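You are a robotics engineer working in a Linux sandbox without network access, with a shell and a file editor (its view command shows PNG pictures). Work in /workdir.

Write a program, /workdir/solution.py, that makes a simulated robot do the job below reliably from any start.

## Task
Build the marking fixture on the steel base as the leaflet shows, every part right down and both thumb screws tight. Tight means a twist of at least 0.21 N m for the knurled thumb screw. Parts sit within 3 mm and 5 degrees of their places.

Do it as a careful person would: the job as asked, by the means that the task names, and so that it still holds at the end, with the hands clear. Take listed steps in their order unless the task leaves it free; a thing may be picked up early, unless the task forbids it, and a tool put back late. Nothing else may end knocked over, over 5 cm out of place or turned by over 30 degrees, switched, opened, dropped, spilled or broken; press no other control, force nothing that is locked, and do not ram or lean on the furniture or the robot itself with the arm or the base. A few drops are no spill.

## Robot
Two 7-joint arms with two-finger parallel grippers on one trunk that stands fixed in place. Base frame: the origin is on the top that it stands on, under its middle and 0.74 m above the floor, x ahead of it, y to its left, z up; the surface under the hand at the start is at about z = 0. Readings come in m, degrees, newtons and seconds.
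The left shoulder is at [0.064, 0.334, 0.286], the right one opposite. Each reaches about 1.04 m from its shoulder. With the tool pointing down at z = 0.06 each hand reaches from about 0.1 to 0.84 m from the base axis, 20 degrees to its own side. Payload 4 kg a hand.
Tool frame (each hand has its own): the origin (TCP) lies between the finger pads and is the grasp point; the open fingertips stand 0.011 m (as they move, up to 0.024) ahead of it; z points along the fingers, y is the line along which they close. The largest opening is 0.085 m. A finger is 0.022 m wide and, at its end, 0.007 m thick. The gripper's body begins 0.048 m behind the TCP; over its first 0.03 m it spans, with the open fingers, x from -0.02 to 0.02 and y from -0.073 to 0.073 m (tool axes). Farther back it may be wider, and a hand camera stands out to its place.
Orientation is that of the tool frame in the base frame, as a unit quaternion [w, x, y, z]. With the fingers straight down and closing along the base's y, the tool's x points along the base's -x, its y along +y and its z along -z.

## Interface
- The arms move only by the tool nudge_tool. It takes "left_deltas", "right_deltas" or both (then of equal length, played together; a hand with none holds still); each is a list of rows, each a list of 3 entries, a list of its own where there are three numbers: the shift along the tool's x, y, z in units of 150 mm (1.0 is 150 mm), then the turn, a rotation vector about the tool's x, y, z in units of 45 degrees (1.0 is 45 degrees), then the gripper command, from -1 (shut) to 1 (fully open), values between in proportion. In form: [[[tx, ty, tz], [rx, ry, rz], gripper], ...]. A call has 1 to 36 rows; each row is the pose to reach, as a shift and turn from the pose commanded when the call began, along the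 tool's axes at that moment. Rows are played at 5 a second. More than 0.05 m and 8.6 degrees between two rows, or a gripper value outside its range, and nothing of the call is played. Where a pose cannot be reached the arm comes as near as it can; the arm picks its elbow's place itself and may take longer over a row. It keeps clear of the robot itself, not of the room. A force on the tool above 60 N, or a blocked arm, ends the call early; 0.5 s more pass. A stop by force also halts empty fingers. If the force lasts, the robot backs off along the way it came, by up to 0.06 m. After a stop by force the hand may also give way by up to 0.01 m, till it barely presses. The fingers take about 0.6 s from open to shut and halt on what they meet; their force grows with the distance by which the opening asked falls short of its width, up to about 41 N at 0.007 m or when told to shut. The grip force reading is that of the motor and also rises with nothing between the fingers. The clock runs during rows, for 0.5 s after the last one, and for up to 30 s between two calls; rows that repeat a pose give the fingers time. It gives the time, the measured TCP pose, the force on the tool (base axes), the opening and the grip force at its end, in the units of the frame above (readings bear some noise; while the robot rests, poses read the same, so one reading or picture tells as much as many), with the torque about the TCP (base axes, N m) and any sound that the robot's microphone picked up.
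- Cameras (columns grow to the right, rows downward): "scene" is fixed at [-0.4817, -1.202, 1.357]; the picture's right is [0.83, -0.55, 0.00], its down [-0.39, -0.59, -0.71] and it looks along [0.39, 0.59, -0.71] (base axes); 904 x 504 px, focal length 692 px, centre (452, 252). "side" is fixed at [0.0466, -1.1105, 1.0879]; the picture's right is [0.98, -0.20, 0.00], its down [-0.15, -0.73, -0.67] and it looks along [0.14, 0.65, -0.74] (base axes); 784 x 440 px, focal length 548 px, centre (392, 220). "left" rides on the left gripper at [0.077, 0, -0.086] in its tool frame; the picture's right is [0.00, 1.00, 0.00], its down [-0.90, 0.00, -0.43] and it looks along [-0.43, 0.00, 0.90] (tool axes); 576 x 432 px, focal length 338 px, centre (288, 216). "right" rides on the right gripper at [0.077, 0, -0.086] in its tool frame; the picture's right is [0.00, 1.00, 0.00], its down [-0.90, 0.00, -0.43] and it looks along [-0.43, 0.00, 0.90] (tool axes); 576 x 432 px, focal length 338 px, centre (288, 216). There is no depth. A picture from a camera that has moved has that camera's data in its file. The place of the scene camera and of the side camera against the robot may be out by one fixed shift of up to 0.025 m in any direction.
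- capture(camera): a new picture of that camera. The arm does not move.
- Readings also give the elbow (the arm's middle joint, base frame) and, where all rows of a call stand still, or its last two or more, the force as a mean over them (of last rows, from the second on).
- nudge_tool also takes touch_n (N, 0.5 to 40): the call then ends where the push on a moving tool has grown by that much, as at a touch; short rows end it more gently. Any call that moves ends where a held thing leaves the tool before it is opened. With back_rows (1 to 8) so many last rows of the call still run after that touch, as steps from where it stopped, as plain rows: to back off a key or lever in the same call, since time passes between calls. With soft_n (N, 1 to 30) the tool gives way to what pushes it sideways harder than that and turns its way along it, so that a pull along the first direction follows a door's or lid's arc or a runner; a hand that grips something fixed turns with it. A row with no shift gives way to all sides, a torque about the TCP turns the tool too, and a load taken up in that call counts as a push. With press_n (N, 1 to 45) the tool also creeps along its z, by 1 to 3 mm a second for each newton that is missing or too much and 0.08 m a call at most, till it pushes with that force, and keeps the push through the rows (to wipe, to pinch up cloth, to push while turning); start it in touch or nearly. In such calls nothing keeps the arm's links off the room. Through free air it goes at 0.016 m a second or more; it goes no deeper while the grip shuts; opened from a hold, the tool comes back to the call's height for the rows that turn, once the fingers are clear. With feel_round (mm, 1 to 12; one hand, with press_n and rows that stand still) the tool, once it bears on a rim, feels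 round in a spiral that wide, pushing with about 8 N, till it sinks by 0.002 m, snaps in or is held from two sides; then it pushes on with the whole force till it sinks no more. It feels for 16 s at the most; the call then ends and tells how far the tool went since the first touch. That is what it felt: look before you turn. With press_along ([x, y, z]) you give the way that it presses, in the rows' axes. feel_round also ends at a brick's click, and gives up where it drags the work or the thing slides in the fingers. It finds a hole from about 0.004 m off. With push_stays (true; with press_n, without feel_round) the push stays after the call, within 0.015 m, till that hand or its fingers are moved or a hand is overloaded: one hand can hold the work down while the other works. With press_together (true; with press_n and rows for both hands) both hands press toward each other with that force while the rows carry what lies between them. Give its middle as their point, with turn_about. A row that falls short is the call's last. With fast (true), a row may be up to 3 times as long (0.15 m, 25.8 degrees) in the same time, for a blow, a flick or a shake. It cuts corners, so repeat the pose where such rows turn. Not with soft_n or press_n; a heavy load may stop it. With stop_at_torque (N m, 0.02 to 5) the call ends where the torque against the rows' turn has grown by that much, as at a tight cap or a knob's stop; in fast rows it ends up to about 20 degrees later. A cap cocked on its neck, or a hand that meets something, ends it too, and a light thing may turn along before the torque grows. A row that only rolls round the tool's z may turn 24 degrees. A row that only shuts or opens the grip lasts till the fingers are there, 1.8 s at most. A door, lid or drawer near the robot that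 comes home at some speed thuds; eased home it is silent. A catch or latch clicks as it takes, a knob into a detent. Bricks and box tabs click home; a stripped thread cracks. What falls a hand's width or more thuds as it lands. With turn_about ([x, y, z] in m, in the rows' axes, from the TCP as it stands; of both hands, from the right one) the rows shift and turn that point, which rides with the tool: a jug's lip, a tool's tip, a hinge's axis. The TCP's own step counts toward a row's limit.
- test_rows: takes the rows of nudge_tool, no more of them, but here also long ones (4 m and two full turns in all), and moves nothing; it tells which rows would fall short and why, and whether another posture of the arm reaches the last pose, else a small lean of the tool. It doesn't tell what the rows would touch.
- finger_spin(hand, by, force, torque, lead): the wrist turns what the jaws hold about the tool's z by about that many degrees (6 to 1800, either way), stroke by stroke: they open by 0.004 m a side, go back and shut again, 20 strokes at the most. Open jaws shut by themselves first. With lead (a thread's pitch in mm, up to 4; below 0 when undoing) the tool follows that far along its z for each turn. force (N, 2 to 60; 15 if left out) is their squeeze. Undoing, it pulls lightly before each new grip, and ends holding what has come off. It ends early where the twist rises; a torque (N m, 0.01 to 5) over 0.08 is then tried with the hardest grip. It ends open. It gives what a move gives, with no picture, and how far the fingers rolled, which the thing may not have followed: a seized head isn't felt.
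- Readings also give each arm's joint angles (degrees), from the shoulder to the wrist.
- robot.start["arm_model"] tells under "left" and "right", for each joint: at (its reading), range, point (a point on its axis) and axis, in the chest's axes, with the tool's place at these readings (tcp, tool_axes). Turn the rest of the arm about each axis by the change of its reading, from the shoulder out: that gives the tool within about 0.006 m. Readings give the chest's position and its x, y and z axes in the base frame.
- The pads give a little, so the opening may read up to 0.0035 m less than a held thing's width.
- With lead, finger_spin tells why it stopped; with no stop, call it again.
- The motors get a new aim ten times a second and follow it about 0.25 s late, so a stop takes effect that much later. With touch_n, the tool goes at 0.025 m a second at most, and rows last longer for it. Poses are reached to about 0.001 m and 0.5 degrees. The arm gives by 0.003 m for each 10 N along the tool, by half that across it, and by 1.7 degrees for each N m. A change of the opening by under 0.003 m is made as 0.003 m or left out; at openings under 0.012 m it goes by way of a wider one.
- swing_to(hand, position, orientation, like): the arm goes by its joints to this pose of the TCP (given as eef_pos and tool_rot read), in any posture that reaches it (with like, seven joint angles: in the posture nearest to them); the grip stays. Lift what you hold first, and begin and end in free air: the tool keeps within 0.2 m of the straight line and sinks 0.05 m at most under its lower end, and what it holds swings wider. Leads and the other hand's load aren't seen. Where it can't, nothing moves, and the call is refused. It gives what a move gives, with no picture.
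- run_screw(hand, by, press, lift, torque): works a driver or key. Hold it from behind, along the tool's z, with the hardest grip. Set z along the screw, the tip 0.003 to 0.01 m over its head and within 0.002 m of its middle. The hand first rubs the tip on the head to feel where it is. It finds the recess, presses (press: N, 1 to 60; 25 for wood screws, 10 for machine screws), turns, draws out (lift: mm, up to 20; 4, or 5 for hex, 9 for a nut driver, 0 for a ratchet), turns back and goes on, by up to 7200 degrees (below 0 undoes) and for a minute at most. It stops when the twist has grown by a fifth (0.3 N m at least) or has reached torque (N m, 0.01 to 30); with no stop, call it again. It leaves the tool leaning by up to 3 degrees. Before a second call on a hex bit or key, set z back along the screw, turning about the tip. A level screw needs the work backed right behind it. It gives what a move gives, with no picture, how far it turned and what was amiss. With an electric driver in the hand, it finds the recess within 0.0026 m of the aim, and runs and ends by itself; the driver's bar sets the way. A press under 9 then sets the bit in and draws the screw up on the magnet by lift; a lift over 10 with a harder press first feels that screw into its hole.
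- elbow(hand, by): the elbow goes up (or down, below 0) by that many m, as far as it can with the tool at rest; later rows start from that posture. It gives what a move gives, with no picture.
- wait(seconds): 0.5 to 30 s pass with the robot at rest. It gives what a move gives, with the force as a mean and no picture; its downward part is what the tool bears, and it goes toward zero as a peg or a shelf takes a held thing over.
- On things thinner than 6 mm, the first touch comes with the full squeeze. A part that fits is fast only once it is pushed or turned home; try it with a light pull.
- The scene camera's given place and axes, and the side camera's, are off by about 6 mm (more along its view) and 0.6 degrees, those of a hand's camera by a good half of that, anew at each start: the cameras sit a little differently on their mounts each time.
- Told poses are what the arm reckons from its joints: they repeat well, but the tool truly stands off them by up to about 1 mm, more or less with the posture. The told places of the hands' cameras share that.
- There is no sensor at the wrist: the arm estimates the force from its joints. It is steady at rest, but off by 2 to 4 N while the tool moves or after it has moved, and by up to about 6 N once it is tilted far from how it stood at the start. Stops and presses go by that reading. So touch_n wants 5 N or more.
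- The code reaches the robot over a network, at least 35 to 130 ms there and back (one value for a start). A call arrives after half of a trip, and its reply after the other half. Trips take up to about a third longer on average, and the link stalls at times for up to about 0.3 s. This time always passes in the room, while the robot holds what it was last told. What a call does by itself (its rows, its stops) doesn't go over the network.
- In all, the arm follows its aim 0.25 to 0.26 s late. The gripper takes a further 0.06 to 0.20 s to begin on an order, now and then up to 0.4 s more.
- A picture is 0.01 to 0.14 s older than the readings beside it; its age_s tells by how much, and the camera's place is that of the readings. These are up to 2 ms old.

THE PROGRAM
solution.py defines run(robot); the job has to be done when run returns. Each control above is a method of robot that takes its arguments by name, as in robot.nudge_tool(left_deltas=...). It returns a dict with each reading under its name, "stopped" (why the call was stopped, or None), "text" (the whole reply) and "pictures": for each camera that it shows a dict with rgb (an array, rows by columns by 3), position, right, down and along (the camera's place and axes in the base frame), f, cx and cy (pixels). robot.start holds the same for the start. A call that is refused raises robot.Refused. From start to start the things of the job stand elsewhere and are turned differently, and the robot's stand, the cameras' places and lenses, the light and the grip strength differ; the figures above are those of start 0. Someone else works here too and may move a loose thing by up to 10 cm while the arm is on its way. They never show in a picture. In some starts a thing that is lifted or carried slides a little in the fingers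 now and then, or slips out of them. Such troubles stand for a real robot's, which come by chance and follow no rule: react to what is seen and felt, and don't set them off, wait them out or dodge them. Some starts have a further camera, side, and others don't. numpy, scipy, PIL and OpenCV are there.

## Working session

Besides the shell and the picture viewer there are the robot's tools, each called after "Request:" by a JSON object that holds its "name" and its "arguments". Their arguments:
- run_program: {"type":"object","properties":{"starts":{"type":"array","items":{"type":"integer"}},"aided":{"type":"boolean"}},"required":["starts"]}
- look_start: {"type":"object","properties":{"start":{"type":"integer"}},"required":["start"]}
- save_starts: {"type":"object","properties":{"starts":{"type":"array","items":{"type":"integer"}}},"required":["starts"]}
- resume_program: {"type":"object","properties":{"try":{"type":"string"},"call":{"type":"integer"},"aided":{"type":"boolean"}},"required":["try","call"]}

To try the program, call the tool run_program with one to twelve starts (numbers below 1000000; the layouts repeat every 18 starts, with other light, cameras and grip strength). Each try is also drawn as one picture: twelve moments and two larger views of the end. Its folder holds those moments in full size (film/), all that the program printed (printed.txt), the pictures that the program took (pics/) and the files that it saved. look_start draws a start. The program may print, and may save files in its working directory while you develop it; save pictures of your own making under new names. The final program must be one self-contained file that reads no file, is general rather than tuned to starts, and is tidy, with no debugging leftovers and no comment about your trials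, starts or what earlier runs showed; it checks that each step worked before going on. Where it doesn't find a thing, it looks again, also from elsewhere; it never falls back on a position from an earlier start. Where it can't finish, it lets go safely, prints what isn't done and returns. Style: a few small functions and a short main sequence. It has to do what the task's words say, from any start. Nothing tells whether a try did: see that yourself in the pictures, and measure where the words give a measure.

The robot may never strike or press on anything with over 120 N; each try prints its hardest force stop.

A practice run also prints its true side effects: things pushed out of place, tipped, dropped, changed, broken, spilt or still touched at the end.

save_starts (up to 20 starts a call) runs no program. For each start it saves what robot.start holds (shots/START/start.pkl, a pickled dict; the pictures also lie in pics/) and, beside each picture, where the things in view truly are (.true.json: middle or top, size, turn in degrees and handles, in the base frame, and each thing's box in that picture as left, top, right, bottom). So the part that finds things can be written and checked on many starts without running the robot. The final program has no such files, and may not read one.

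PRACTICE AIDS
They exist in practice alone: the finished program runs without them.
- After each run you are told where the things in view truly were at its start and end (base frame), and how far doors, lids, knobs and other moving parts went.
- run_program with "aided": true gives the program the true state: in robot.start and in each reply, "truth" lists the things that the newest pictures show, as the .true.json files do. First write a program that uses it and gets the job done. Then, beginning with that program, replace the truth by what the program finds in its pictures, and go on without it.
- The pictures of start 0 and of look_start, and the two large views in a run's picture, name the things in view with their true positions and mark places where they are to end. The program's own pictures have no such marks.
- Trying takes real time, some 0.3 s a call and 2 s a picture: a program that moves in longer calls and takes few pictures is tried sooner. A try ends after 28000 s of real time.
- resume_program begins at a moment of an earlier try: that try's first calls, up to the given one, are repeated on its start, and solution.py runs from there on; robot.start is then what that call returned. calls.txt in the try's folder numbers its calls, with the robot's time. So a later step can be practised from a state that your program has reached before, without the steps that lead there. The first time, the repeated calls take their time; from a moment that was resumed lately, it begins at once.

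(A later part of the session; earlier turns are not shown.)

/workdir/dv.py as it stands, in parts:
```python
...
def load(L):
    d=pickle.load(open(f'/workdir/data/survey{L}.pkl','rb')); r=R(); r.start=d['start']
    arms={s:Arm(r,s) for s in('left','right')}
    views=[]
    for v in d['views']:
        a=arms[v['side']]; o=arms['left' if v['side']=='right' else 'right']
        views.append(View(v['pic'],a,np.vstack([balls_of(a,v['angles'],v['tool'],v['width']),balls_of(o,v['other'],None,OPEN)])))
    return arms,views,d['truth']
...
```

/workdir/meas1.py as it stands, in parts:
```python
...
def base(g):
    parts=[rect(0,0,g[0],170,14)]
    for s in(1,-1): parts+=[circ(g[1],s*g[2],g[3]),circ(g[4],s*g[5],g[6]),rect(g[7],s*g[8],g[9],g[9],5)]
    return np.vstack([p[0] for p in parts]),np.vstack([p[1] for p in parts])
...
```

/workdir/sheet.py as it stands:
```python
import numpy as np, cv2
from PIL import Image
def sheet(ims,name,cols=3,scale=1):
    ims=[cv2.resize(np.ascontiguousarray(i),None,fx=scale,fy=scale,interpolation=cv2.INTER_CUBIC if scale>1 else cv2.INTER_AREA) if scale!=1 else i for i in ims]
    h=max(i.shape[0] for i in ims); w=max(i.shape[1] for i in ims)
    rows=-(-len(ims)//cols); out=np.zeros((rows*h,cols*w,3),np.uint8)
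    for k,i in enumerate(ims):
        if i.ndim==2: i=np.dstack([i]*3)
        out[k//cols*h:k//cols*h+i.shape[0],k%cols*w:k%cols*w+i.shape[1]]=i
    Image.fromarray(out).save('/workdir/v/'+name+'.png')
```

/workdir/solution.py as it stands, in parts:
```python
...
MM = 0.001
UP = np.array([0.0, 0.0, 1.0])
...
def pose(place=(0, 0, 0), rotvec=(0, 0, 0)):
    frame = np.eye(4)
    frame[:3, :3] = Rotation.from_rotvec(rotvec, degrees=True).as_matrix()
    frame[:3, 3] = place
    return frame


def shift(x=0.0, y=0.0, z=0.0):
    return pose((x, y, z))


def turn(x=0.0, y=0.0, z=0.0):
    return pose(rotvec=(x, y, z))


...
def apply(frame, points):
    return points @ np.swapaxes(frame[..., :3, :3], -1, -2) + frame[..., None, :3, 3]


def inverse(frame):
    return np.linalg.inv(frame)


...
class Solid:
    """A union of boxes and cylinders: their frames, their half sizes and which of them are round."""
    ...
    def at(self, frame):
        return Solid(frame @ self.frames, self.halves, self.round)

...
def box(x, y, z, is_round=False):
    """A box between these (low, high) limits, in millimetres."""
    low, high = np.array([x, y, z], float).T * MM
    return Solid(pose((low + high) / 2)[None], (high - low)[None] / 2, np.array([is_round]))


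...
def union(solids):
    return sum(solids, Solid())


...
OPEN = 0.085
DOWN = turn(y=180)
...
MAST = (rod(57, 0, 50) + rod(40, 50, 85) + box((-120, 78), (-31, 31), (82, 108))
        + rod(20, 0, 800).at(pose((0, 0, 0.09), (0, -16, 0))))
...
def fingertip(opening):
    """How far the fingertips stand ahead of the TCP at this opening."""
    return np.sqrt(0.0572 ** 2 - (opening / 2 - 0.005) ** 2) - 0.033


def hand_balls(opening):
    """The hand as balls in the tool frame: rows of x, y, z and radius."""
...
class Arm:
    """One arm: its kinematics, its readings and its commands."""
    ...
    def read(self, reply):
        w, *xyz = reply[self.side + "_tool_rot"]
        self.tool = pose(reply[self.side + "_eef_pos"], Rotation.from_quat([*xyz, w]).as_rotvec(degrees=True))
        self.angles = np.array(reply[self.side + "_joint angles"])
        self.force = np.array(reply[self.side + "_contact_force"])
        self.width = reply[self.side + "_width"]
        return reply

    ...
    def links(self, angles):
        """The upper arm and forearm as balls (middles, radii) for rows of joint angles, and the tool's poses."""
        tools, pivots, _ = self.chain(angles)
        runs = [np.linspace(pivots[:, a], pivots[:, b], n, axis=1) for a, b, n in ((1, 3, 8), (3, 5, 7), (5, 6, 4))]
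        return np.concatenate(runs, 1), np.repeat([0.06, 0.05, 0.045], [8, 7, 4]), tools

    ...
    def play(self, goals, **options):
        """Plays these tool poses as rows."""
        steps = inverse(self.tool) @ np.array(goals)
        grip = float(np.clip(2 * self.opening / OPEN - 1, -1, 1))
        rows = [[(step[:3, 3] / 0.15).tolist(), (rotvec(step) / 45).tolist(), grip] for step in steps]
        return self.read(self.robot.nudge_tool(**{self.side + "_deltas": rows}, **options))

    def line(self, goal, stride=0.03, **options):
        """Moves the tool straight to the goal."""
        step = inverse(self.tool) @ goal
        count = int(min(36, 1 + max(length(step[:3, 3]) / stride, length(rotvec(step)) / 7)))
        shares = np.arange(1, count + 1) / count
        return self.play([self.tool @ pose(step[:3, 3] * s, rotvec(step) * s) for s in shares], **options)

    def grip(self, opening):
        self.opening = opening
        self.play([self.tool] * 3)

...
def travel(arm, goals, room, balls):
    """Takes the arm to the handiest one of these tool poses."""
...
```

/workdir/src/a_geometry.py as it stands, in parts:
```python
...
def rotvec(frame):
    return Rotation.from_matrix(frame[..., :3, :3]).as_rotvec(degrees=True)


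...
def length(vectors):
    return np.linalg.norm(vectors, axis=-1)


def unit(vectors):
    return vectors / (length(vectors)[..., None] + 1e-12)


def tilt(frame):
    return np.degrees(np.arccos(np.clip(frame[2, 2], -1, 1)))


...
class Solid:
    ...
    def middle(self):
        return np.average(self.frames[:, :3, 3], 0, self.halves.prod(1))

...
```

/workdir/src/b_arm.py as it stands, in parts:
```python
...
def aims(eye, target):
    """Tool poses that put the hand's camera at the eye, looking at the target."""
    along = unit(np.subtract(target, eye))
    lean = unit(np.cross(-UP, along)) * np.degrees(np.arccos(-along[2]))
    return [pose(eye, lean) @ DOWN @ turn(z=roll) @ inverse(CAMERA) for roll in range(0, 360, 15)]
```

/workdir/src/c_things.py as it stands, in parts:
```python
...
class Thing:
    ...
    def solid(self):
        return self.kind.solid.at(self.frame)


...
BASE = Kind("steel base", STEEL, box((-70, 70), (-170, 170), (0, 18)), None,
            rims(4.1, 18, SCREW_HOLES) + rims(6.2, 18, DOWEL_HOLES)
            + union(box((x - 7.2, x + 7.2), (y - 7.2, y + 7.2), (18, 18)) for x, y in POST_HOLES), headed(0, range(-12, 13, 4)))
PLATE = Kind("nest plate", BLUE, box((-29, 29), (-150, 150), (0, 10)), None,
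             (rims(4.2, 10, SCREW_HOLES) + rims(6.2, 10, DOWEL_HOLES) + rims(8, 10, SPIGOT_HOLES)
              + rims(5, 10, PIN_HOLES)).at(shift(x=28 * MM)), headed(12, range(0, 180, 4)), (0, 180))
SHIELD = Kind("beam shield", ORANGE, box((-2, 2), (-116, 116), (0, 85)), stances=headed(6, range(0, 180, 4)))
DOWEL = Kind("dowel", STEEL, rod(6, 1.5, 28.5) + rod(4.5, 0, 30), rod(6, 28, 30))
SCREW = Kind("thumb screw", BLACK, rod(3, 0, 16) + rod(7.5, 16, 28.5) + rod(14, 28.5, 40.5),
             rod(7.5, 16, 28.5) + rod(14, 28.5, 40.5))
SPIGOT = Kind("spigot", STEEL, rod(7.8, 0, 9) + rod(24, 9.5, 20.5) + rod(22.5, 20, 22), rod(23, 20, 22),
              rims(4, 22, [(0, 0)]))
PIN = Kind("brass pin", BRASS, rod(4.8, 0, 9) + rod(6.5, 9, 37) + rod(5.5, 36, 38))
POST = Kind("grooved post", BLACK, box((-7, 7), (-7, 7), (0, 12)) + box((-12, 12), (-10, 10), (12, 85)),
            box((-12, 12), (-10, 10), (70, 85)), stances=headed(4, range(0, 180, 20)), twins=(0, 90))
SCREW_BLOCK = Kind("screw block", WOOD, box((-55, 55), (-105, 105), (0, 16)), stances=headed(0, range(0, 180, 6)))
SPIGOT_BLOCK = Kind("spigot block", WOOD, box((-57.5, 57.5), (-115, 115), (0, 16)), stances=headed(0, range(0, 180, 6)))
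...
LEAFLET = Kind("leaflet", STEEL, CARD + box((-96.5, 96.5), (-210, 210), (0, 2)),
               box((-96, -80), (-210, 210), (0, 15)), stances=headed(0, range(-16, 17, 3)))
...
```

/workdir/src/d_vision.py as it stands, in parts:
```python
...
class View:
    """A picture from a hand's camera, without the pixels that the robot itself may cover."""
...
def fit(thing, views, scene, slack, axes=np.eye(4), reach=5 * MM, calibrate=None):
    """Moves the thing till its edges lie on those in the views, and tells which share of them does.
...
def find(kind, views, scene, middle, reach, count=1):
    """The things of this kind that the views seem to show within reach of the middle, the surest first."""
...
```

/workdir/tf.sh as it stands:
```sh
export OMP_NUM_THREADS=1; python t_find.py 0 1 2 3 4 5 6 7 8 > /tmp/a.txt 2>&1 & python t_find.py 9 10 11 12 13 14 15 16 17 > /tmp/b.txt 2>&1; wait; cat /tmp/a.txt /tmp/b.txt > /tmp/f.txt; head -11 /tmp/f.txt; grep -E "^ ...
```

```bash
cd /workdir
cat > mkx.py <<'EOF'
"""mkx.py LAYOUT snippet.py : dev solution with the survey's calibration and things embedded"""
import sys,pickle,numpy as np
L=int(sys.argv[1]); cl,cr,th=pickle.load(open(f'data/found{L}.pkl','rb')); st=pickle.load(open(f'data/survey{L}.pkl','rb'))['start']
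s=''.join(open(f'src/{f}.py').read() for f in('a_geometry','b_arm','c_things','d_vision'))
s+=f'''
import pickle,time
CAL={dict(left=cl[1].tolist(),right=cr[1].tolist())}
BASEF={dict(left=cl[0].tolist(),right=cr[0].tolist())}
FOUND={[(n,f.tolist()) for n,f in th]}
MODEL={st['arm_model']}; CHEST={st['chest position']}
'''+open('src/x_dev.py').read()+open(sys.argv[2]).read()
open('solution.py','w').write(s)
EOF
cat > src/x_dev.py <<'EOF'
np.set_printoptions(precision=1,suppress=True,linewidth=170)
K={k.name:k for k in (BASE,PLATE,SHIELD,DOWEL,SCREW,SPIGOT,PIN,POST,SCREW_BLOCK,SPIGOT_BLOCK,LEAFLET)}
class Dev:
    def __init__(s,robot):
        s.robot=robot
        if 'arm_model' not in robot.start:
            robot.start.update(robot.wait(seconds=0.5)); robot.start['arm_model']=MODEL; robot.start['chest position']=CHEST
        s.L,s.R=Arm(robot,'left'),Arm(robot,'right')
        for a in (s.L,s.R): a.mount_error=np.array(CAL[a.side]); a.base=np.array(BASEF[a.side]); a.opening=OPEN if a.width>0.08 else 0
        s.things=[Thing(K[n],np.array(f)) for n,f in FOUND]; b=s.things[0].frame
        s.fixed=MAST+box((-900,900),(-1500,1500),(-200,0))+(box((505,700),(-1500,1500),(0,1500))+box((-900,900),(600,800),(0,1500))).at(b)
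        s.log=[]
    def other(s,a): return s.L if a is s.R else s.R
    def room(s,a,but=()): return s.fixed+s.other(a).solid()+union(t.solid() for t in s.things if t not in but)
    def of(s,k): return [t for t in s.things if t.kind is k]
    def go(s,a,goals,but=()): travel(a,goals,s.room(a,but),hand_balls(a.width))
    def see(s,a,tag=''):
        a.read(s.robot.wait(seconds=0.5)); r=s.robot.capture(camera=a.side); B=[]
        for x in (s.L,s.R):
            m,rad,_=x.links(x.angles[None]); hb=hand_balls(x.width); B+=[np.c_[m[0],rad],np.c_[apply(x.tool,hb[:,:3]),hb[:,3]]]
        s.log.append(dict(tag=tag,side=a.side,tool=a.tool,pic=r['pictures'][a.side],balls=np.vstack(B),truth=r.get('truth'),width=a.width))
        pickle.dump(s.log,open('log.pkl','wb')); s.truth=r.get('truth')
        return View(r['pictures'][a.side],a,np.vstack(B))
    def say(s,a,tag,r=None):
        print(tag,'p',a.tool[:3,3]*1000,'F',a.force,'w %.1f'%(a.width*1000),(r or {}).get('stopped') or '',{k:v for k,v in (r or {}).items() if not k.startswith(('left','right','chest')) and k not in('stopped','text','pictures','truth','time_s')} or '')
def vert(p,az=0): return pose(p)@turn(z=az)@DOWN
EOF
cat > x1.py <<'EOF'
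def run(robot):
    d=Dev(robot); a=d.R
    d.go(d.L,[vert((0.35,0.35,0.3),z) for z in range(0,360,30)])
    t=min(d.of(DOWEL),key=lambda t:t.frame[0,3]); p=t.frame[:3,3]*(1,1,0)
    a.grip(0.03); d.say(a,'open')
    d.go(a,[vert(p+0.12*UP,z) for z in (0,180)],[t])
    v=d.see(a,'hover'); t.frame=pose(p); print(fit(t,[v],Solid(),(5,5,.1,.1,.1,.1)),t.frame[:3,3]*1000)
    g=a.tool.copy(); g[:3,3]=t.frame[:3,3]+(0.018+fingertip(0.012))*UP
    a.line(shift(z=0.03)@g); d.say(a,'near',a.line(g,touch_n=8))
    a.opening=0; r=a.play([a.tool]*1); d.say(a,'shut',r); print(r['text'])
    held=inverse(a.tool)@t.frame
    a.line(shift(z=0.1)@a.tool); d.say(a,'up')
    v=d.see(a,'held'); t.frame=a.tool@held; print(fit(t,[v],Solid(),(3,1,1,.5,3,.1),a.tool),(inverse(a.tool)@t.frame)[:3,3]*1000,held[:3,3]*1000)
    held=inverse(a.tool)@t.frame
    hole=a.base@shift(-0.042,-0.108,0.018)
    d.go(a,[shift(z=0.12)@hole@turn(z=z)@inverse(pose(held[:3,3])@DOWN) for z in range(0,360,30)],[t])
    a.line(shift(z=-0.105)@a.tool)
    v=d.see(a,'over'); b=Thing(BASE,a.base); t.frame=a.tool@held
    print('base',fit(b,[v],t.solid(),(3,3,.1,.01,.01,.1),reach=3*MM),(b.frame-a.base)[:3,3]*1000)
    print('held',fit(t,[v],Solid(),(3,1,.1,.1,.1,.1),a.tool),(inverse(a.tool)@t.frame)[:3,3]*1000)
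    held=inverse(a.tool)@t.frame; hole=b.frame@shift(-0.042,-0.108,0.018)
    g=a.tool.copy(); g[:3,3]+=hole[:3,3]-t.frame[:3,3]
    def foot(): return ((a.tool@held)[:3,3]-hole[:3,3])*1000
    for off in ((0,0),(1,0),(-1,0),(0,1),(0,-1),(2,0),(-2,0),(0,2),(0,-2)):
        o=shift(off[0]*MM,off[1]*MM)@g
        a.line(shift(z=0.005)@o); f0=a.force
        r=a.line(shift(z=-0.02)@o,0.005,touch_n=8); print(off,'foot',foot(),'dF',a.force-f0,r['stopped'])
        a.line(shift(z=0.005-foot()[2]*MM)@a.tool,0.005)
        print('   out',foot(),a.width)
    o=shift(3*MM,0)@g; a.line(shift(z=0.002)@o)
    r=a.play([a.tool]*5,press_n=15,feel_round=5); print('feel',foot(),a.force,r['text'][:600])
    d.see(a,'in'); a.grip(0.03); a.line(shift(z=0.06)@a.tool); d.see(a,'done')
EOF
python mkx.py 5 x1.py
```

```text
(no output)
```

Request:
{"name": "run_program", "arguments": {"starts": [5], "aided": true}}

```text
start 5: the program crashed; ended at 4 s after 2 calls; force stops 0; side effects: none; picture: runs/011_start5/film.png
truly, at the start (base frame, m): blue nest plate middle [0.382, 0.222, 0.017], turned -1.0 degrees; dowel pin middle [0.536, -0.257, 0.015], turned 16.0 degrees; grooved post middle [0.457, -0.33, 0.046], turned -90.0 degrees; dowel pin middle [0.151, -0.286, 0.015], turned -106.0 degrees; grooved post middle [0.457, -0.39, 0.046], turned 90.0 degrees; round spigot middle [0.12, 0.225, 0.011], turned 28.0 degrees; brass stop pin middle [0.445, 0.127, 0.019], turned 104.0 degrees; round spigot middle [0.577, 0.298, 0.011], turned -90.0 degrees; brass stop pin middle [0.338, 0.287, 0.019], turned -79.0 degrees; round spigot middle [0.173, 0.359, 0.011], turned 139.0 degrees; brass stop pin middle [0.481, 0.13, 0.019], turned 69.0 degrees; orange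 beam shield middle [0.362, -0.216, 0.049], turned -72.0 degrees; knurled thumb screw middle [0.598, -0.343, 0.014], turned 64.0 degrees; knurled thumb screw middle [0.337, -0.503, 0.014], turned 91.0 degrees; plate rest middle [0.382, 0.222, 0.006], turned -91.0 degrees; spigot block middle [0.377, 0.377, 0.008], turned -90.0 degrees
truly, at the end (base frame, m): blue nest plate middle [0.382, 0.222, 0.017], turned -1.0 degrees; dowel pin middle [0.536, -0.257, 0.015], turned 16.0 degrees; grooved post middle [0.457, -0.33, 0.046], turned -90.0 degrees; dowel pin middle [0.151, -0.286, 0.015], turned -106.0 degrees; grooved post middle [0.457, -0.39, 0.046], turned 90.0 degrees; round spigot middle [0.12, 0.225, 0.011], turned 28.0 degrees; brass stop pin middle [0.445, 0.127, 0.019], turned 104.0 degrees; round spigot middle [0.577, 0.298, 0.011], turned -90.0 degrees; brass stop pin middle [0.338, 0.287, 0.019], turned -79.0 degrees; round spigot middle [0.173, 0.359, 0.011], turned 139.0 degrees; brass stop pin middle [0.481, 0.13, 0.019], turned 69.0 degrees; orange beam shield middle [0.362, -0.216, 0.049], turned -72.0 degrees; knurled thumb screw middle [0.598, -0.343, 0.014], turned 64.0 degrees; knurled thumb screw middle [0.337, -0.503, 0.014], turned 91.0 degrees; spigot block middle [0.377, 0.377, 0.008], turned -90.0 degrees; plate rest middle [0.382, 0.222, 0.006], turned -91.0 degrees
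open p [ 416.6 -193.3  325.6] F [-0.3  0.   0.3] w 29.9  
Traceback (most recent call last):
  File "solution.py", line 637, in run
    d.go(a,[vert(p+0.12*UP,z) for z in (0,180)],[t])
    ~~~~^^^^^^^^^^^^^^^^^^^^^^^^^^^^^^^^^^^^^^^^^^^^
  File "solution.py", line 621, in go
    def go(s,a,goals,but=()): travel(a,goals,s.room(a,but),hand_balls(a.width))
                              ~~~~~~^^^^^^^^^^^^^^^^^^^^^^^^^^^^^^^^^^^^^^^^^^^
  File "solution.py", line 297, in travel
    raise Trouble(f"the {arm.side} arm finds no clear way")
<run_path>.Trouble: the right arm finds no clear way
```

```bash
cd /workdir && sed -i 's/t=min(d.of(DOWEL)/t=max(d.of(DOWEL)/; s/vert(p+0.12\*UP,z) for z in (0,180)/vert(p+0.12*UP,z) for z in (0,30,60)/' x1.py && python mkx.py 5 x1.py
```

```text
(no output)
```

Request:
{"name": "run_program", "arguments": {"starts": [5], "aided": true}}

```text
start 5: the program ran to its end; ended at 62 s after 50 calls; force stops 0; side effects: none; picture: runs/012_start5/film.png
truly, at the start (base frame, m): blue nest plate middle [0.382, 0.222, 0.017], turned -1.0 degrees; dowel pin middle [0.536, -0.257, 0.015], turned 16.0 degrees; grooved post middle [0.457, -0.33, 0.046], turned -90.0 degrees; dowel pin middle [0.151, -0.286, 0.015], turned -106.0 degrees; grooved post middle [0.457, -0.39, 0.046], turned 90.0 degrees; round spigot middle [0.12, 0.225, 0.011], turned 28.0 degrees; brass stop pin middle [0.445, 0.127, 0.019], turned 104.0 degrees; round spigot middle [0.577, 0.298, 0.011], turned -90.0 degrees; brass stop pin middle [0.338, 0.287, 0.019], turned -79.0 degrees; round spigot middle [0.173, 0.359, 0.011], turned 139.0 degrees; brass stop pin middle [0.481, 0.13, 0.019], turned 69.0 degrees; orange beam shield middle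 [0.362, -0.216, 0.049], turned -72.0 degrees; knurled thumb screw middle [0.598, -0.343, 0.014], turned 64.0 degrees; knurled thumb screw middle [0.337, -0.503, 0.014], turned 91.0 degrees; plate rest middle [0.382, 0.222, 0.006], turned -91.0 degrees; spigot block middle [0.377, 0.377, 0.008], turned -90.0 degrees
truly, at the end (base frame, m): blue nest plate middle [0.382, 0.222, 0.017], turned -1.0 degrees; dowel pin middle [0.25, -0.113, 0.018], turned 42.0 degrees; grooved post middle [0.457, -0.33, 0.046], turned -90.0 degrees; dowel pin middle [0.151, -0.286, 0.015], turned -106.0 degrees; grooved post middle [0.457, -0.39, 0.046], turned 90.0 degrees; round spigot middle [0.12, 0.225, 0.011], turned 28.0 degrees; brass stop pin middle [0.445, 0.127, 0.019], turned 104.0 degrees; round spigot middle [0.577, 0.298, 0.011], turned -90.0 degrees; brass stop pin middle [0.338, 0.287, 0.019], turned -79.0 degrees; round spigot middle [0.173, 0.359, 0.011], turned 139.0 degrees; brass stop pin middle [0.481, 0.13, 0.019], turned 69.0 degrees; orange beam shield middle [0.362, -0.216, 0.049], turned -72.0 degrees; knurled thumb screw middle [0.598, -0.343, 0.014], turned 64.0 degrees; knurled thumb screw middle [0.337, -0.503, 0.014], turned 91.0 degrees; shield rest middle [0.362, -0.216, 0.01], turned -72.0 degrees; screw block middle [0.377, -0.36, 0.008], turned -90.0 degrees
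and): the force on the tool changed by as much as was asked; the commanded pose now lies on the row's line, as far along as the tool got
   out [0.6 0.6 5.1] 0.0121
(-1, 0) foot [-1.3 -0.3 -2.1] dF [0.6 0.  0.7] stopped in row 3 (right hand): the force on the tool changed by as much as was asked; the commanded pose now lies on the row's line, as far along as the tool got
   out [-0.8 -0.4  5.4] 0.0121
(0, 1) foot [-0.2  0.7 -2.7] dF [-0.2 -1.8  0.2] stopped in row 4 (right hand): the force on the tool changed by as much as was asked; the commanded pose now lies on the row's line, as far along as the tool got
   out [-0.6  1.7  4.5] 0.0121
(0, -1) foot [ 0.6 -1.8 -2.3] dF [1.4 0.  2.4] stopped in row 4 (right hand): the force on the tool changed by as much as was asked; the commanded pose now lies on the row's line, as far along as the tool got
   out [ 0.1 -2.   4.9] 0.0121
(2, 0) foot [  1.3  -0.2 -17. ] dF [-2.5  1.2  2.6] stopped in row 5 (right hand): the force on the tool changed by as much as was asked; the commanded pose now lies on the row's line, as far along as the tool got
   out [ 2.2 -0.2  4.8] 0.0121
(-2, 0) foot [-1.9 -0.7 -2.9] dF [ 0.2 -0.4 -0.3] stopped in row 4 (right hand): the force on the tool changed by as much as was asked; the commanded pose now lies on the row's line, as far along as the tool got
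   out [-2.3 -0.3  5.9] 0.0121
(0, 2) foot [ 0.5  1.9 -3.2] dF [ 0.2 -0.6  1.3] stopped in row 3 (right hand): the force on the tool changed by as much as was asked; the commanded pose now lies on the row's line, as far along as the tool got
   out [0.4 1.7 5.2] 0.0121
(0, -2) foot [-0.1 -1.4 -3.7] dF [-1.9 -0.5  0.2] stopped in row 4 (right hand): the force on the tool changed by as much as was asked; the commanded pose now lies on the row's line, as far along as the tool got
   out [-0.3 -1.6  5.3] 0.0121
feel [  2.2   0.2 -19.6] [ 2.  -0.2  2.8] time_s: 57.1
left_eef_pos: [0.3497, 0.3494, 0.3001]
left_tool_rot: [0.002, -0.259, 0.966, 0.001]
left_contact_force: [1.3, 0.0, 3.2]
left_mean force: [1.42, 0.3, 3.12]
left_torque: [0.24, 0.12, 0.06]
left_width: 0.0851
left_finger_force: 0.1
left_joint angles: [-28.3, -0.7, -23.9, 108.6, -0.1, 71.9, 154.5]
left_elbow: [0.05, 0.332, 0.707]
right_eef_pos: [0.2504, -0.1134, 0.0425]
right_tool_rot: [0.002, -0.257, 0.966, 0.0]
right_contact_force: [2.0, -0.2, 2.8]
right_mean force: [0.87, -0.19, 7.54]
right_torque: [0.15, 0.23, 0.04]
right_width: 0.0117
right_finger_force: 25.4
right_joint angles:
```

```bash
cd /workdir && grep -vE "^(left|right|chest)" runs/012_start5/printed.txt | cut -c1-150 | head -24; cat > showlog.py <<'EOF'
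import sys,pickle,glob
from sheet import sheet
d=sorted(glob.glob('runs/*'))[-1] if sys.argv[1]=='last' else glob.glob(f'runs/{sys.argv[1]}*')[0]
l=pickle.load(open(d+'/log.pkl','rb')); idx=list(map(int,sys.argv[2:])) or range(len(l))
print([l[i]['tag'] for i in idx]); sheet([l[i]['pic']['rgb'] for i in idx],'log',cols=3,scale=1 if len(idx)<=6 else 0.8)
EOF
python showlog.py last
```

```text
open p [ 416.6 -193.3  325.6] F [-0.3  0.   0.3] w 29.9  
0.6123763 [ 534.7 -255.7    0. ]
near p [ 534.7 -255.7   42.5] F [ 1.9 -0.9  0.3] w 29.9  
shut p [ 534.3 -255.9   42.3] F [ 2.4 -0.9  0.3] w 12.1  
time_s: 10.9
up p [ 533.9 -255.6  142.5] F [ 1.2 -1.2 -1.2] w 12.1  
0.32909176 [-0.4  0.6 42.3] [-0.4  0.2 42.3]
base 0.8702594 [-1.4 -0.5 -0. ]
held 0.2730386 [-0.3  0.5 42.3]
(0, 0) foot [  0.6  -0.2 -16.5] dF [1.1 0.4 1. ] stopped in row 5 (right hand): the force on the tool changed by as much as was asked; the commanded p
   out [0.1 1.  4.9] 0.0121
(1, 0) foot [  0.7  -0.4 -16.9] dF [ 0.2 -0.7  3.2] stopped in row 5 (right hand): the force on the tool changed by as much as was asked; the commande
   out [0.6 0.6 5.1] 0.0121
(-1, 0) foot [-1.3 -0.3 -2.1] dF [0.6 0.  0.7] stopped in row 3 (right hand): the force on the tool changed by as much as was asked; the commanded pos
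   out [-0.8 -0.4  5.4] 0.0121
(0, 1) foot [-0.2  0.7 -2.7] dF [-0.2 -1.8  0.2] stopped in row 4 (right hand): the force on the tool changed by as much as was asked; the commanded p
   out [-0.6  1.7  4.5] 0.0121
(0, -1) foot [ 0.6 -1.8 -2.3] dF [1.4 0.  2.4] stopped in row 4 (right hand): the force on the tool changed by as much as was asked; the commanded pos
   out [ 0.1 -2.   4.9] 0.0121
(2, 0) foot [  1.3  -0.2 -17. ] dF [-2.5  1.2  2.6] stopped in row 5 (right hand): the force on the tool changed by as much as was asked; the commande
   out [ 2.2 -0.2  4.8] 0.0121
(-2, 0) foot [-1.9 -0.7 -2.9] dF [ 0.2 -0.4 -0.3] stopped in row 4 (right hand): the force on the tool changed by as much as was asked; the commanded 
   out [-2.3 -0.3  5.9] 0.0121
(0, 2) foot [ 0.5  1.9 -3.2] dF [ 0.2 -0.6  1.3] stopped in row 3 (right hand): the force on the tool changed by as much as was asked; the commanded p
['hover', 'held', 'over', 'in', 'done']
```

View /workdir/v/log.png

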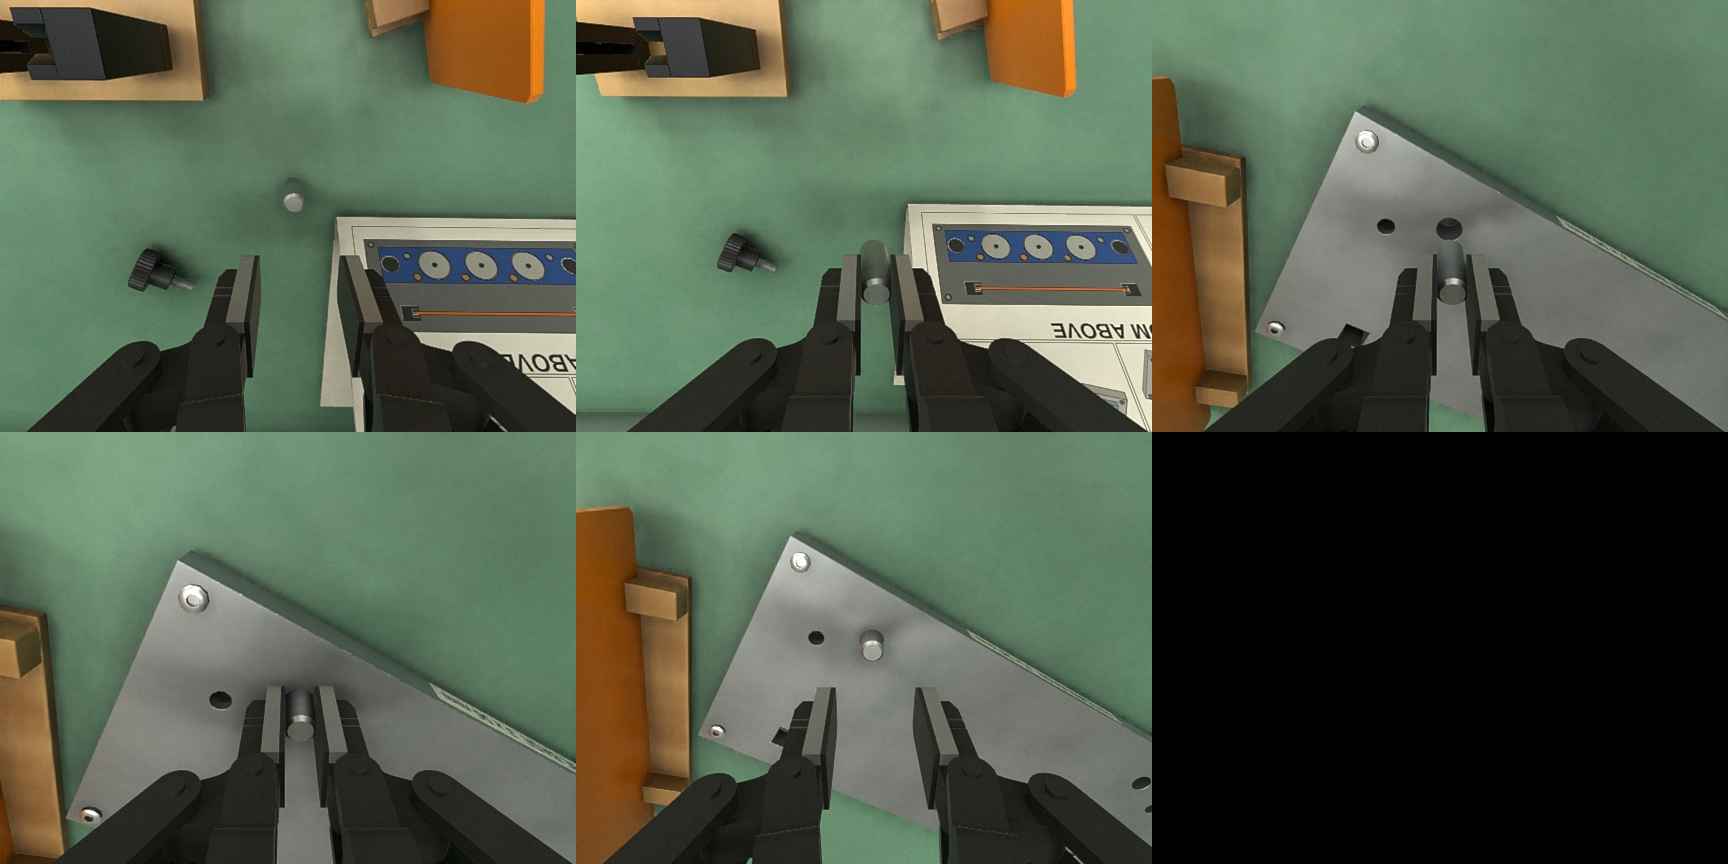

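```bash
cd /workdir && grep -vE "^(left|right|chest)" runs/012_start5/printed.txt | tail -3 | cut -c1-400; tail -5 runs/012_start5/calls.txt | cut -c1-250
cat >> src/x_dev.py <<'EOF'
def note(r): return ' | '.join(l for l in r['text'].split('\n') if not l.startswith(('left_','right_','chest','time_s')))[:330]
def grasp(d,a,t,goals,opening,back=0.07,slack=(5,5,.1,.1,.1,.1)):
    a.grip(opening)
    d.go(a,[g@shift(z=-back) for g in goals],[t])
    g=min(goals,key=lambda g:abs(g@shift(z=-back)-a.tool).sum()); rel=inverse(t.frame)@g; f0=t.frame
    v=d.see(a,'hover'); q=fit(t,[v],Solid(),slack); print(t.kind.name,'hover fit %.2f'%q,(t.frame-f0)[:3,3]*1000)
    g=t.frame@rel
    a.line(g@shift(z=-0.03)); r=a.line(g,0.005,touch_n=8); print(' reached',(a.tool-g)[:3,3]*1000,r['stopped'])
    a.opening=0; r=a.play([a.tool]); held=inverse(a.tool)@t.frame; print(' shut',a.width,r[a.side+'_finger_force'])
    a.line(shift(z=0.1)@a.tool)
    v=d.see(a,'held'); t.frame=a.tool@held; q=fit(t,[v],Solid(),(3,.3,1,.5,3,.5),a.tool,reach=0.003)
    e=inverse(held)@inverse(a.tool)@t.frame; print(' held fit %.2f'%q,e[:3,3]*1000,rotvec(e))
    return held
def over(d,a,t,held,goals,lift=0.015):
    d.go(a,[shift(z=0.12)@g@inverse(held) for g in goals],[t])
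    g=min(goals,key=lambda g:abs(shift(z=0.12)@g@inverse(held)-a.tool).sum())
    a.line(shift(z=lift)@g@inverse(held)); d.see(a,'over'); return g
def feel(d,a,held,g,force=12,wide=4,off=(0,0),start=0.002):
    a.line(shift(off[0]*MM,off[1]*MM,start)@g@inverse(held),0.005)
    r=a.play([a.tool]*3,press_n=force,feel_round=wide,press_along=(a.tool[:3,:3].T@-UP).tolist())
    print(' feel',off,((a.tool@held)-g)[:3,3]*1000,rotvec(inverse(g)@a.tool@held),'t',r['time_s'],note(r))
def leave(d,a,t,held,opening,back=0.07):
    t.frame=a.tool@held; a.grip(opening); a.line(a.tool@shift(z=-back)); d.see(a,'left')
    print(' truth',[(x['centre'],x['tilt'],x['yaw']) for x in d.truth if length(np.array(x['centre'])-t.solid().middle())<0.025])
def spins(f,step=30): return [f@turn(z=z) for z in range(0,360,step)]
def top(f,h,az,pitch=0): return f@shift(z=h)@turn(z=az)@DOWN@turn(y=pitch)@shift(z=-0.016)
EOF
cat > x2.py <<'EOF'
def run(robot):
    d=Dev(robot); a=d.R
    t=max(d.of(DOWEL),key=lambda t:t.frame[0,3]); t.frame=a.base@shift(-0.042,-0.108,0.003)
    t=min(d.of(DOWEL),key=lambda t:t.frame[0,3]); t.frame=pose((0.151,-0.286,0))
    a.line(shift(z=0.1)@a.tool)
    held=grasp(d,a,t,[top(t.frame,0.027,az,p) for az in range(0,360,15) for p in(-35,35)],0.03)
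    g=over(d,a,t,held,spins(a.base@shift(-0.042,0.108,0.018)))
    feel(d,a,held,g,off=(2,0)); leave(d,a,t,held,0.03)
    d.go(a,[vert((0.35,-0.35,0.3),z) for z in range(0,360,30)])
    a=d.L; t=d.of(PLATE)[0]; print(rotvec(t.frame))
    held=grasp(d,a,t,[top(t.frame,0.009,az) for az in (90,270)],0.075,slack=(5,5,.1,.1,.1,3))
    g=over(d,a,t,held,[a.base@shift(-0.028,0,0.033)])
    feel(d,a,held,g,force=15); leave(d,a,t,held,0.075,0.15)
    d.go(a,[vert((0.35,0.35,0.3),z) for z in range(0,360,30)])
EOF
python mkx.py 5 x2.py
```

```text
(0, -2) foot [-0.1 -1.4 -3.7] dF [-1.9 -0.5  0.2] stopped in row 4 (right hand): the force on the tool changed by as much as was asked; the commanded pose now lies on the row's line, as far along as the tool got
   out [-0.3 -1.6  5.3] 0.0121
feel [  2.2   0.2 -19.6] [ 2.  -0.2  2.8] time_s: 57.1
46 58.2 s capture
47 59.8 s nudge_tool
48 61.0 s nudge_tool
49 62.1 s wait
50 62.1 s capture
```

Request:
{"name": "resume_program", "arguments": {"try": "012_start5", "call": 50, "aided": true}}

```text
start 5: the program ran to its end; ended at 145 s after 43 calls; force stops 0; side effects: none; picture: runs/013_start5/film.png
truly, at the start (base frame, m): blue nest plate middle [0.382, 0.222, 0.017], turned -1.0 degrees; dowel pin middle [0.536, -0.257, 0.015], turned 16.0 degrees; grooved post middle [0.457, -0.33, 0.046], turned -90.0 degrees; dowel pin middle [0.151, -0.286, 0.015], turned -106.0 degrees; grooved post middle [0.457, -0.39, 0.046], turned 90.0 degrees; round spigot middle [0.12, 0.225, 0.011], turned 28.0 degrees; brass stop pin middle [0.445, 0.127, 0.019], turned 104.0 degrees; round spigot middle [0.577, 0.298, 0.011], turned -90.0 degrees; brass stop pin middle [0.338, 0.287, 0.019], turned -79.0 degrees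; round spigot middle [0.173, 0.359, 0.011], turned 139.0 degrees; brass stop pin middle [0.481, 0.13, 0.019], turned 69.0 degrees; orange beam shield middle [0.362, -0.216, 0.049], turned -72.0 degrees; knurled thumb screw middle [0.598, -0.343, 0.014], turned 64.0 degrees; knurled thumb screw middle [0.337, -0.503, 0.014], turned 91.0 degrees; plate rest middle [0.382, 0.222, 0.006], turned -91.0 degrees; spigot block middle [0.377, 0.377, 0.008], turned -90.0 degrees
truly, at the end (base frame, m): blue nest plate middle [0.264, -0.006, 0.023], turned -90.0 degrees; dowel pin middle [0.25, -0.113, 0.018], turned 41.0 degrees; grooved post middle [0.457, -0.33, 0.046], turned -90.0 degrees; dowel pin middle [0.25, 0.103, 0.018], turned -11.0 degrees; grooved post middle [0.457, -0.39, 0.046], turned 90.0 degrees; round spigot middle [0.12, 0.225, 0.011], turned 28.0 degrees; brass stop pin middle [0.445, 0.127, 0.019], turned 104.0 degrees; round spigot middle [0.577, 0.298, 0.011], turned -90.0 degrees; brass stop pin middle [0.338, 0.287, 0.019], turned -79.0 degrees; round spigot middle [0.173, 0.359, 0.011], turned 139.0 degrees; brass stop pin middle [0.481, 0.13, 0.019], turned 69.0 degrees; orange beam shield middle [0.362, -0.216, 0.049], turned -72.0 degrees; knurled thumb screw middle [0.598, -0.343, 0.014], turned 64.0 degrees; knurled thumb screw middle [0.337, -0.503, 0.014], turned 91.0 degrees; screw block middle [0.377, -0.36, 0.008], turned -90.0 degrees; spigot block middle [0.377, 0.377, 0.008], turned -90.0 degrees
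dowel hover fit 0.80 [ 0.1 -2.   0. ]
 reached [ 0.7  0.9 -0.5] None
 shut 0.0121 26.1
 held fit 0.28 [ 0. -0.  0.] [-0. -0. -0.]
 feel (2, 0) [  0.8  -2.1 -15. ] [-1.2  0.2 -0.2] t 93.6 right joints allow a turn about the tool's z of: [90.0, -140.0] | the right tool went since the first touch: [-0.0022, -0.0033, -0.0132] | stopped in row 3 (right hand): it sank and bears again, or is held from two sides; the commanded pose is now the measured one
 truth [([0.25, 0.103, 0.018], 0, -13.0)]
[ 0.   0.1 88.7]
nest plate hover fit 0.95 [-0.9 -0.4 -0.1]
 reached [-0.  -0.6  0. ] None
 shut 0.0581 25.9
 held fit 0.89 [-1.1 -0.2 -1.3] [-0.3 -0.1 -0.1]
 feel (0, 0) [ -0.    0.9 -13.4] [0.8 0.1 0.2] t 137.6 left joints allow a turn about the tool's z of: [360.0, -90.0] | the left tool went since the first touch: [0.0, 0.0003, -0.0141] | stopped in row 3 (left hand): it sank and bears again, or is held from two sides; the commanded pose is now the measured one
 truth [([0.264, -0.006, 0.023], 0, -90.0)]
```

```bash
cd /workdir && cat > x3.py <<'EOF'
def run(robot):
    d=Dev(robot); a=d.R
    for t,y in zip(d.of(DOWEL),(1,-1)): t.frame=a.base@shift(-0.042,0.108*y,0.003)
    d.of(PLATE)[0].frame=a.base@shift(-0.028,0,0.018)
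    for t,y,c in zip(d.of(SCREW),(1,-1),((0.337,-0.503,0.014),(0.598,-0.343,0.014))):
        c=np.array(c); vs=[]
        for e in ((0,0,0.24),(-0.1,-0.03,0.18)):
            d.go(a,aims(c+e,c)); vs.append(d.see(a,'close'))
        f=find(SCREW,vs,Solid(),c,0.03)[0]; print(f.dbg,(f.frame@[0,0,0.02,1])[:3]*1000,tilt(f.frame))
        ax=unit(f.frame[:3,2]*(1,1,0)); t.frame=np.eye(4); t.frame[:3,:3]=np.array([-UP,np.cross(ax,-UP),ax]).T; t.frame[:3,3]=f.frame[:3,3]; t.frame[2,3]=0.014
        print(fit(t,vs,Solid(),(3,3,.1,.1,.1,5)))
        gs=[top(t.frame,0.0345,az,p) for az in (0,180) for p in(-45,45)]; gs=[g for g in gs if g[2,2]<0]
        held=grasp(d,a,t,gs,0.045,slack=(5,5,.1,.1,.1,3))
        seat=a.base@shift(-0.028,0.135*y,0.028)
        g=over(d,a,t,held,spins(seat))
        feel(d,a,held,g,force=10); leave(d,a,t,held,0.045)
        t.frame=seat@shift(z=-0.01)
        d.go(a,[top(t.frame,0.0345,az)@shift(z=-0.06) for az in range(0,360,30)],[t]); v=d.see(a,'above')
        print('standing',fit(t,[v],Solid(),(2,2,1,5,5,.1)),(t.frame-seat)[:3,3]*1000,tilt(t.frame))
        g=a.tool.copy(); g[:3,3]=seat[:3,3]+(0.0245+0.018)*UP; a.line(g,0.01)
        for k in range(3):
            r=a.read(robot.finger_spin(hand=a.side,by=1800,force=15,torque=0.3,lead=1.0)); print('spin',(a.tool-g)[:3,3]*1000,a.width,r['time_s'],note(r))
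            if r['stopped']: break
        a.opening=0.045; a.line(shift(z=0.06)@a.tool); d.see(a,'spun'); print(' truth',[(x['centre'],x['tilt'],x['yaw']) for x in d.truth if length(np.array(x['centre'])-t.solid().middle())<0.025])
        break
EOF
python mkx.py 5 x3.py
```

```text
(no output)
```

Request:
{"name": "resume_program", "arguments": {"try": "013_start5", "call": 93, "aided": true}}

```text
start 5: the program ran to its end; ended at 348 s after 36 calls; force stops 0; side effects: none; picture: runs/014_start5/film.png
truly, at the start (base frame, m): blue nest plate middle [0.382, 0.222, 0.017], turned -1.0 degrees; dowel pin middle [0.536, -0.257, 0.015], turned 16.0 degrees; grooved post middle [0.457, -0.33, 0.046], turned -90.0 degrees; dowel pin middle [0.151, -0.286, 0.015], turned -106.0 degrees; grooved post middle [0.457, -0.39, 0.046], turned 90.0 degrees; round spigot middle [0.12, 0.225, 0.011], turned 28.0 degrees; brass stop pin middle [0.445, 0.127, 0.019], turned 104.0 degrees; round spigot middle [0.577, 0.298, 0.011], turned -90.0 degrees; brass stop pin middle [0.338, 0.287, 0.019], turned -79.0 degrees; round spigot middle [0.173, 0.359, 0.011], turned 139.0 degrees; brass stop pin middle [0.481, 0.13, 0.019], turned 69.0 degrees; orange beam shield middle [0.362, -0.216, 0.049], turned -72.0 degrees; knurled thumb screw middle [0.598, -0.343, 0.014], turned 64.0 degrees; knurled thumb screw middle [0.337, -0.503, 0.014], turned 91.0 degrees; plate rest middle [0.382, 0.222, 0.006], turned -91.0 degrees; spigot block middle [0.377, 0.377, 0.008], turned -90.0 degrees
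truly, at the end (base frame, m): blue nest plate middle [0.264, -0.006, 0.023], turned -90.0 degrees; dowel pin middle [0.25, -0.113, 0.018], turned 41.0 degrees; grooved post middle [0.457, -0.33, 0.046], turned -90.0 degrees; dowel pin middle [0.25, 0.103, 0.018], turned -11.0 degrees; grooved post middle [0.457, -0.39, 0.046], turned 90.0 degrees; round spigot middle [0.12, 0.225, 0.011], turned 28.0 degrees; brass stop pin middle [0.445, 0.127, 0.019], turned 104.0 degrees; round spigot middle [0.577, 0.298, 0.011], turned -90.0 degrees; brass stop pin middle [0.338, 0.287, 0.019], turned -79.0 degrees; round spigot middle [0.173, 0.359, 0.011], turned 139.0 degrees; brass stop pin middle [0.481, 0.13, 0.019], turned 69.0 degrees; orange beam shield middle [0.362, -0.216, 0.049], turned -72.0 degrees; knurled thumb screw middle [0.598, -0.343, 0.014], turned 64.0 degrees; knurled thumb screw middle [0.264, 0.13, 0.032], turned 53.0 degrees; plate rest middle [0.382, 0.221, 0.006], turned -91.0 degrees; spigot block middle [0.377, 0.377, 0.008], turned -90.0 degrees
(np.float64(0.6960742573307227), np.float32(0.60909945)) [ 335.9 -502.2   15.5] 93.06161410472424
0.5533329
thumb screw hover fit 0.65 [ 0.3 -0.2  0. ]
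 reached [ 0.  -0.6 -0.1] None
 shut 0.0279 26.0
 held fit 0.43 [ 0.8 -0.   0.3] [ 0.  -1.3  0. ]
 feel (0, 0) [ -1.2  -0.4 -13.5] [ 0.2 -0.8  0.2] t 204.3 right joints allow a turn about the tool's z of: [330.0, -120.0] | the right tool went since the first touch: [0.0001, -0.0001, -0.0018]
 truth [([0.264, 0.13, 0.038], 0, -31.0)]
standing 0.5888629 [ -2.7   0.4 -10.9] 1.9714104808107153
spin [-0.2 -1.9 -2.4] 0.042 278.9 fingers rolled: 1030.0 | strokes: 6
spin [ 0.1 -1.7 -3.6] 0.0425 345.3 fingers rolled: 681.0 | strokes: 6 | stopped: the twist at the wrist rose to the torque asked for
 truth [([0.264, 0.13, 0.032], 0, 53.0)]
```

```bash
cd /workdir && tail -1 runs/014_start5/calls.txt && cat > x4.py <<'EOF'
def run(robot):
    d=Dev(robot); a=d.R
    for t,y in zip(d.of(DOWEL),(1,-1)): t.frame=a.base@shift(-0.042,0.108*y,0.003)
    d.of(PLATE)[0].frame=a.base@shift(-0.028,0,0.018)
    g=a.tool.copy(); g[:3,3]=(0.2642,0.1295,0.0465+0.018); a.line(g,0.01)
    for tq in (0.3,0.4,0.5,0.7,1.0):
        r=a.read(robot.finger_spin(hand=a.side,by=90,force=15,torque=tq,lead=1.0)); print('spin',tq,r['time_s'],note(r))
    a.opening=0; a.play([a.tool]); t0=np.array(a.play([a.tool]*2)['right_torque'])
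    for k in range(4):
        r=a.play([a.tool@turn(z=-2)]*3); print('undo',round(r['right_torque'][2]-t0[2],2),end=' ')
    a.grip(0.045); a.line(shift(z=0.1)@a.tool)
    ps=sorted(d.of(POST),key=lambda t:-t.frame[1,3])
    for t,y in zip(ps,(1,-1)):
        t.frame=pose(t.frame[:3,3],(0,0,-90*y))
        held=grasp(d,a,t,[top(t.frame,0.077,az) for az in(0,180)],0.04,slack=(5,5,.1,.1,.1,3))
        g=over(d,a,t,held,[a.base@shift(0.045,0.12*y,0.018)@turn(z=-90*y)])
        feel(d,a,held,g,force=12); leave(d,a,t,held,0.04)
    t=d.of(SHIELD)[0]
    held=grasp(d,a,t,[top(t.frame,0.075,az) for az in(90,270)],0.03,slack=(5,5,.1,.1,.1,3))
    gs=[a.base@shift(0.045,0,0.091)@turn(z=z) for z in(0,180)]
    g=over(d,a,t,held,gs)
    feel(d,a,held,g,force=12); feel2=a.play([a.tool]*5,press_n=12); print(((a.tool@held)-g)[:3,3]*1000,note(feel2)); leave(d,a,t,held,0.03)
    d.go(a,[vert((0.35,-0.35,0.3),z) for z in range(0,360,30)])
EOF
python mkx.py 5 x4.py
```

```text
129 347.6 s capture
```

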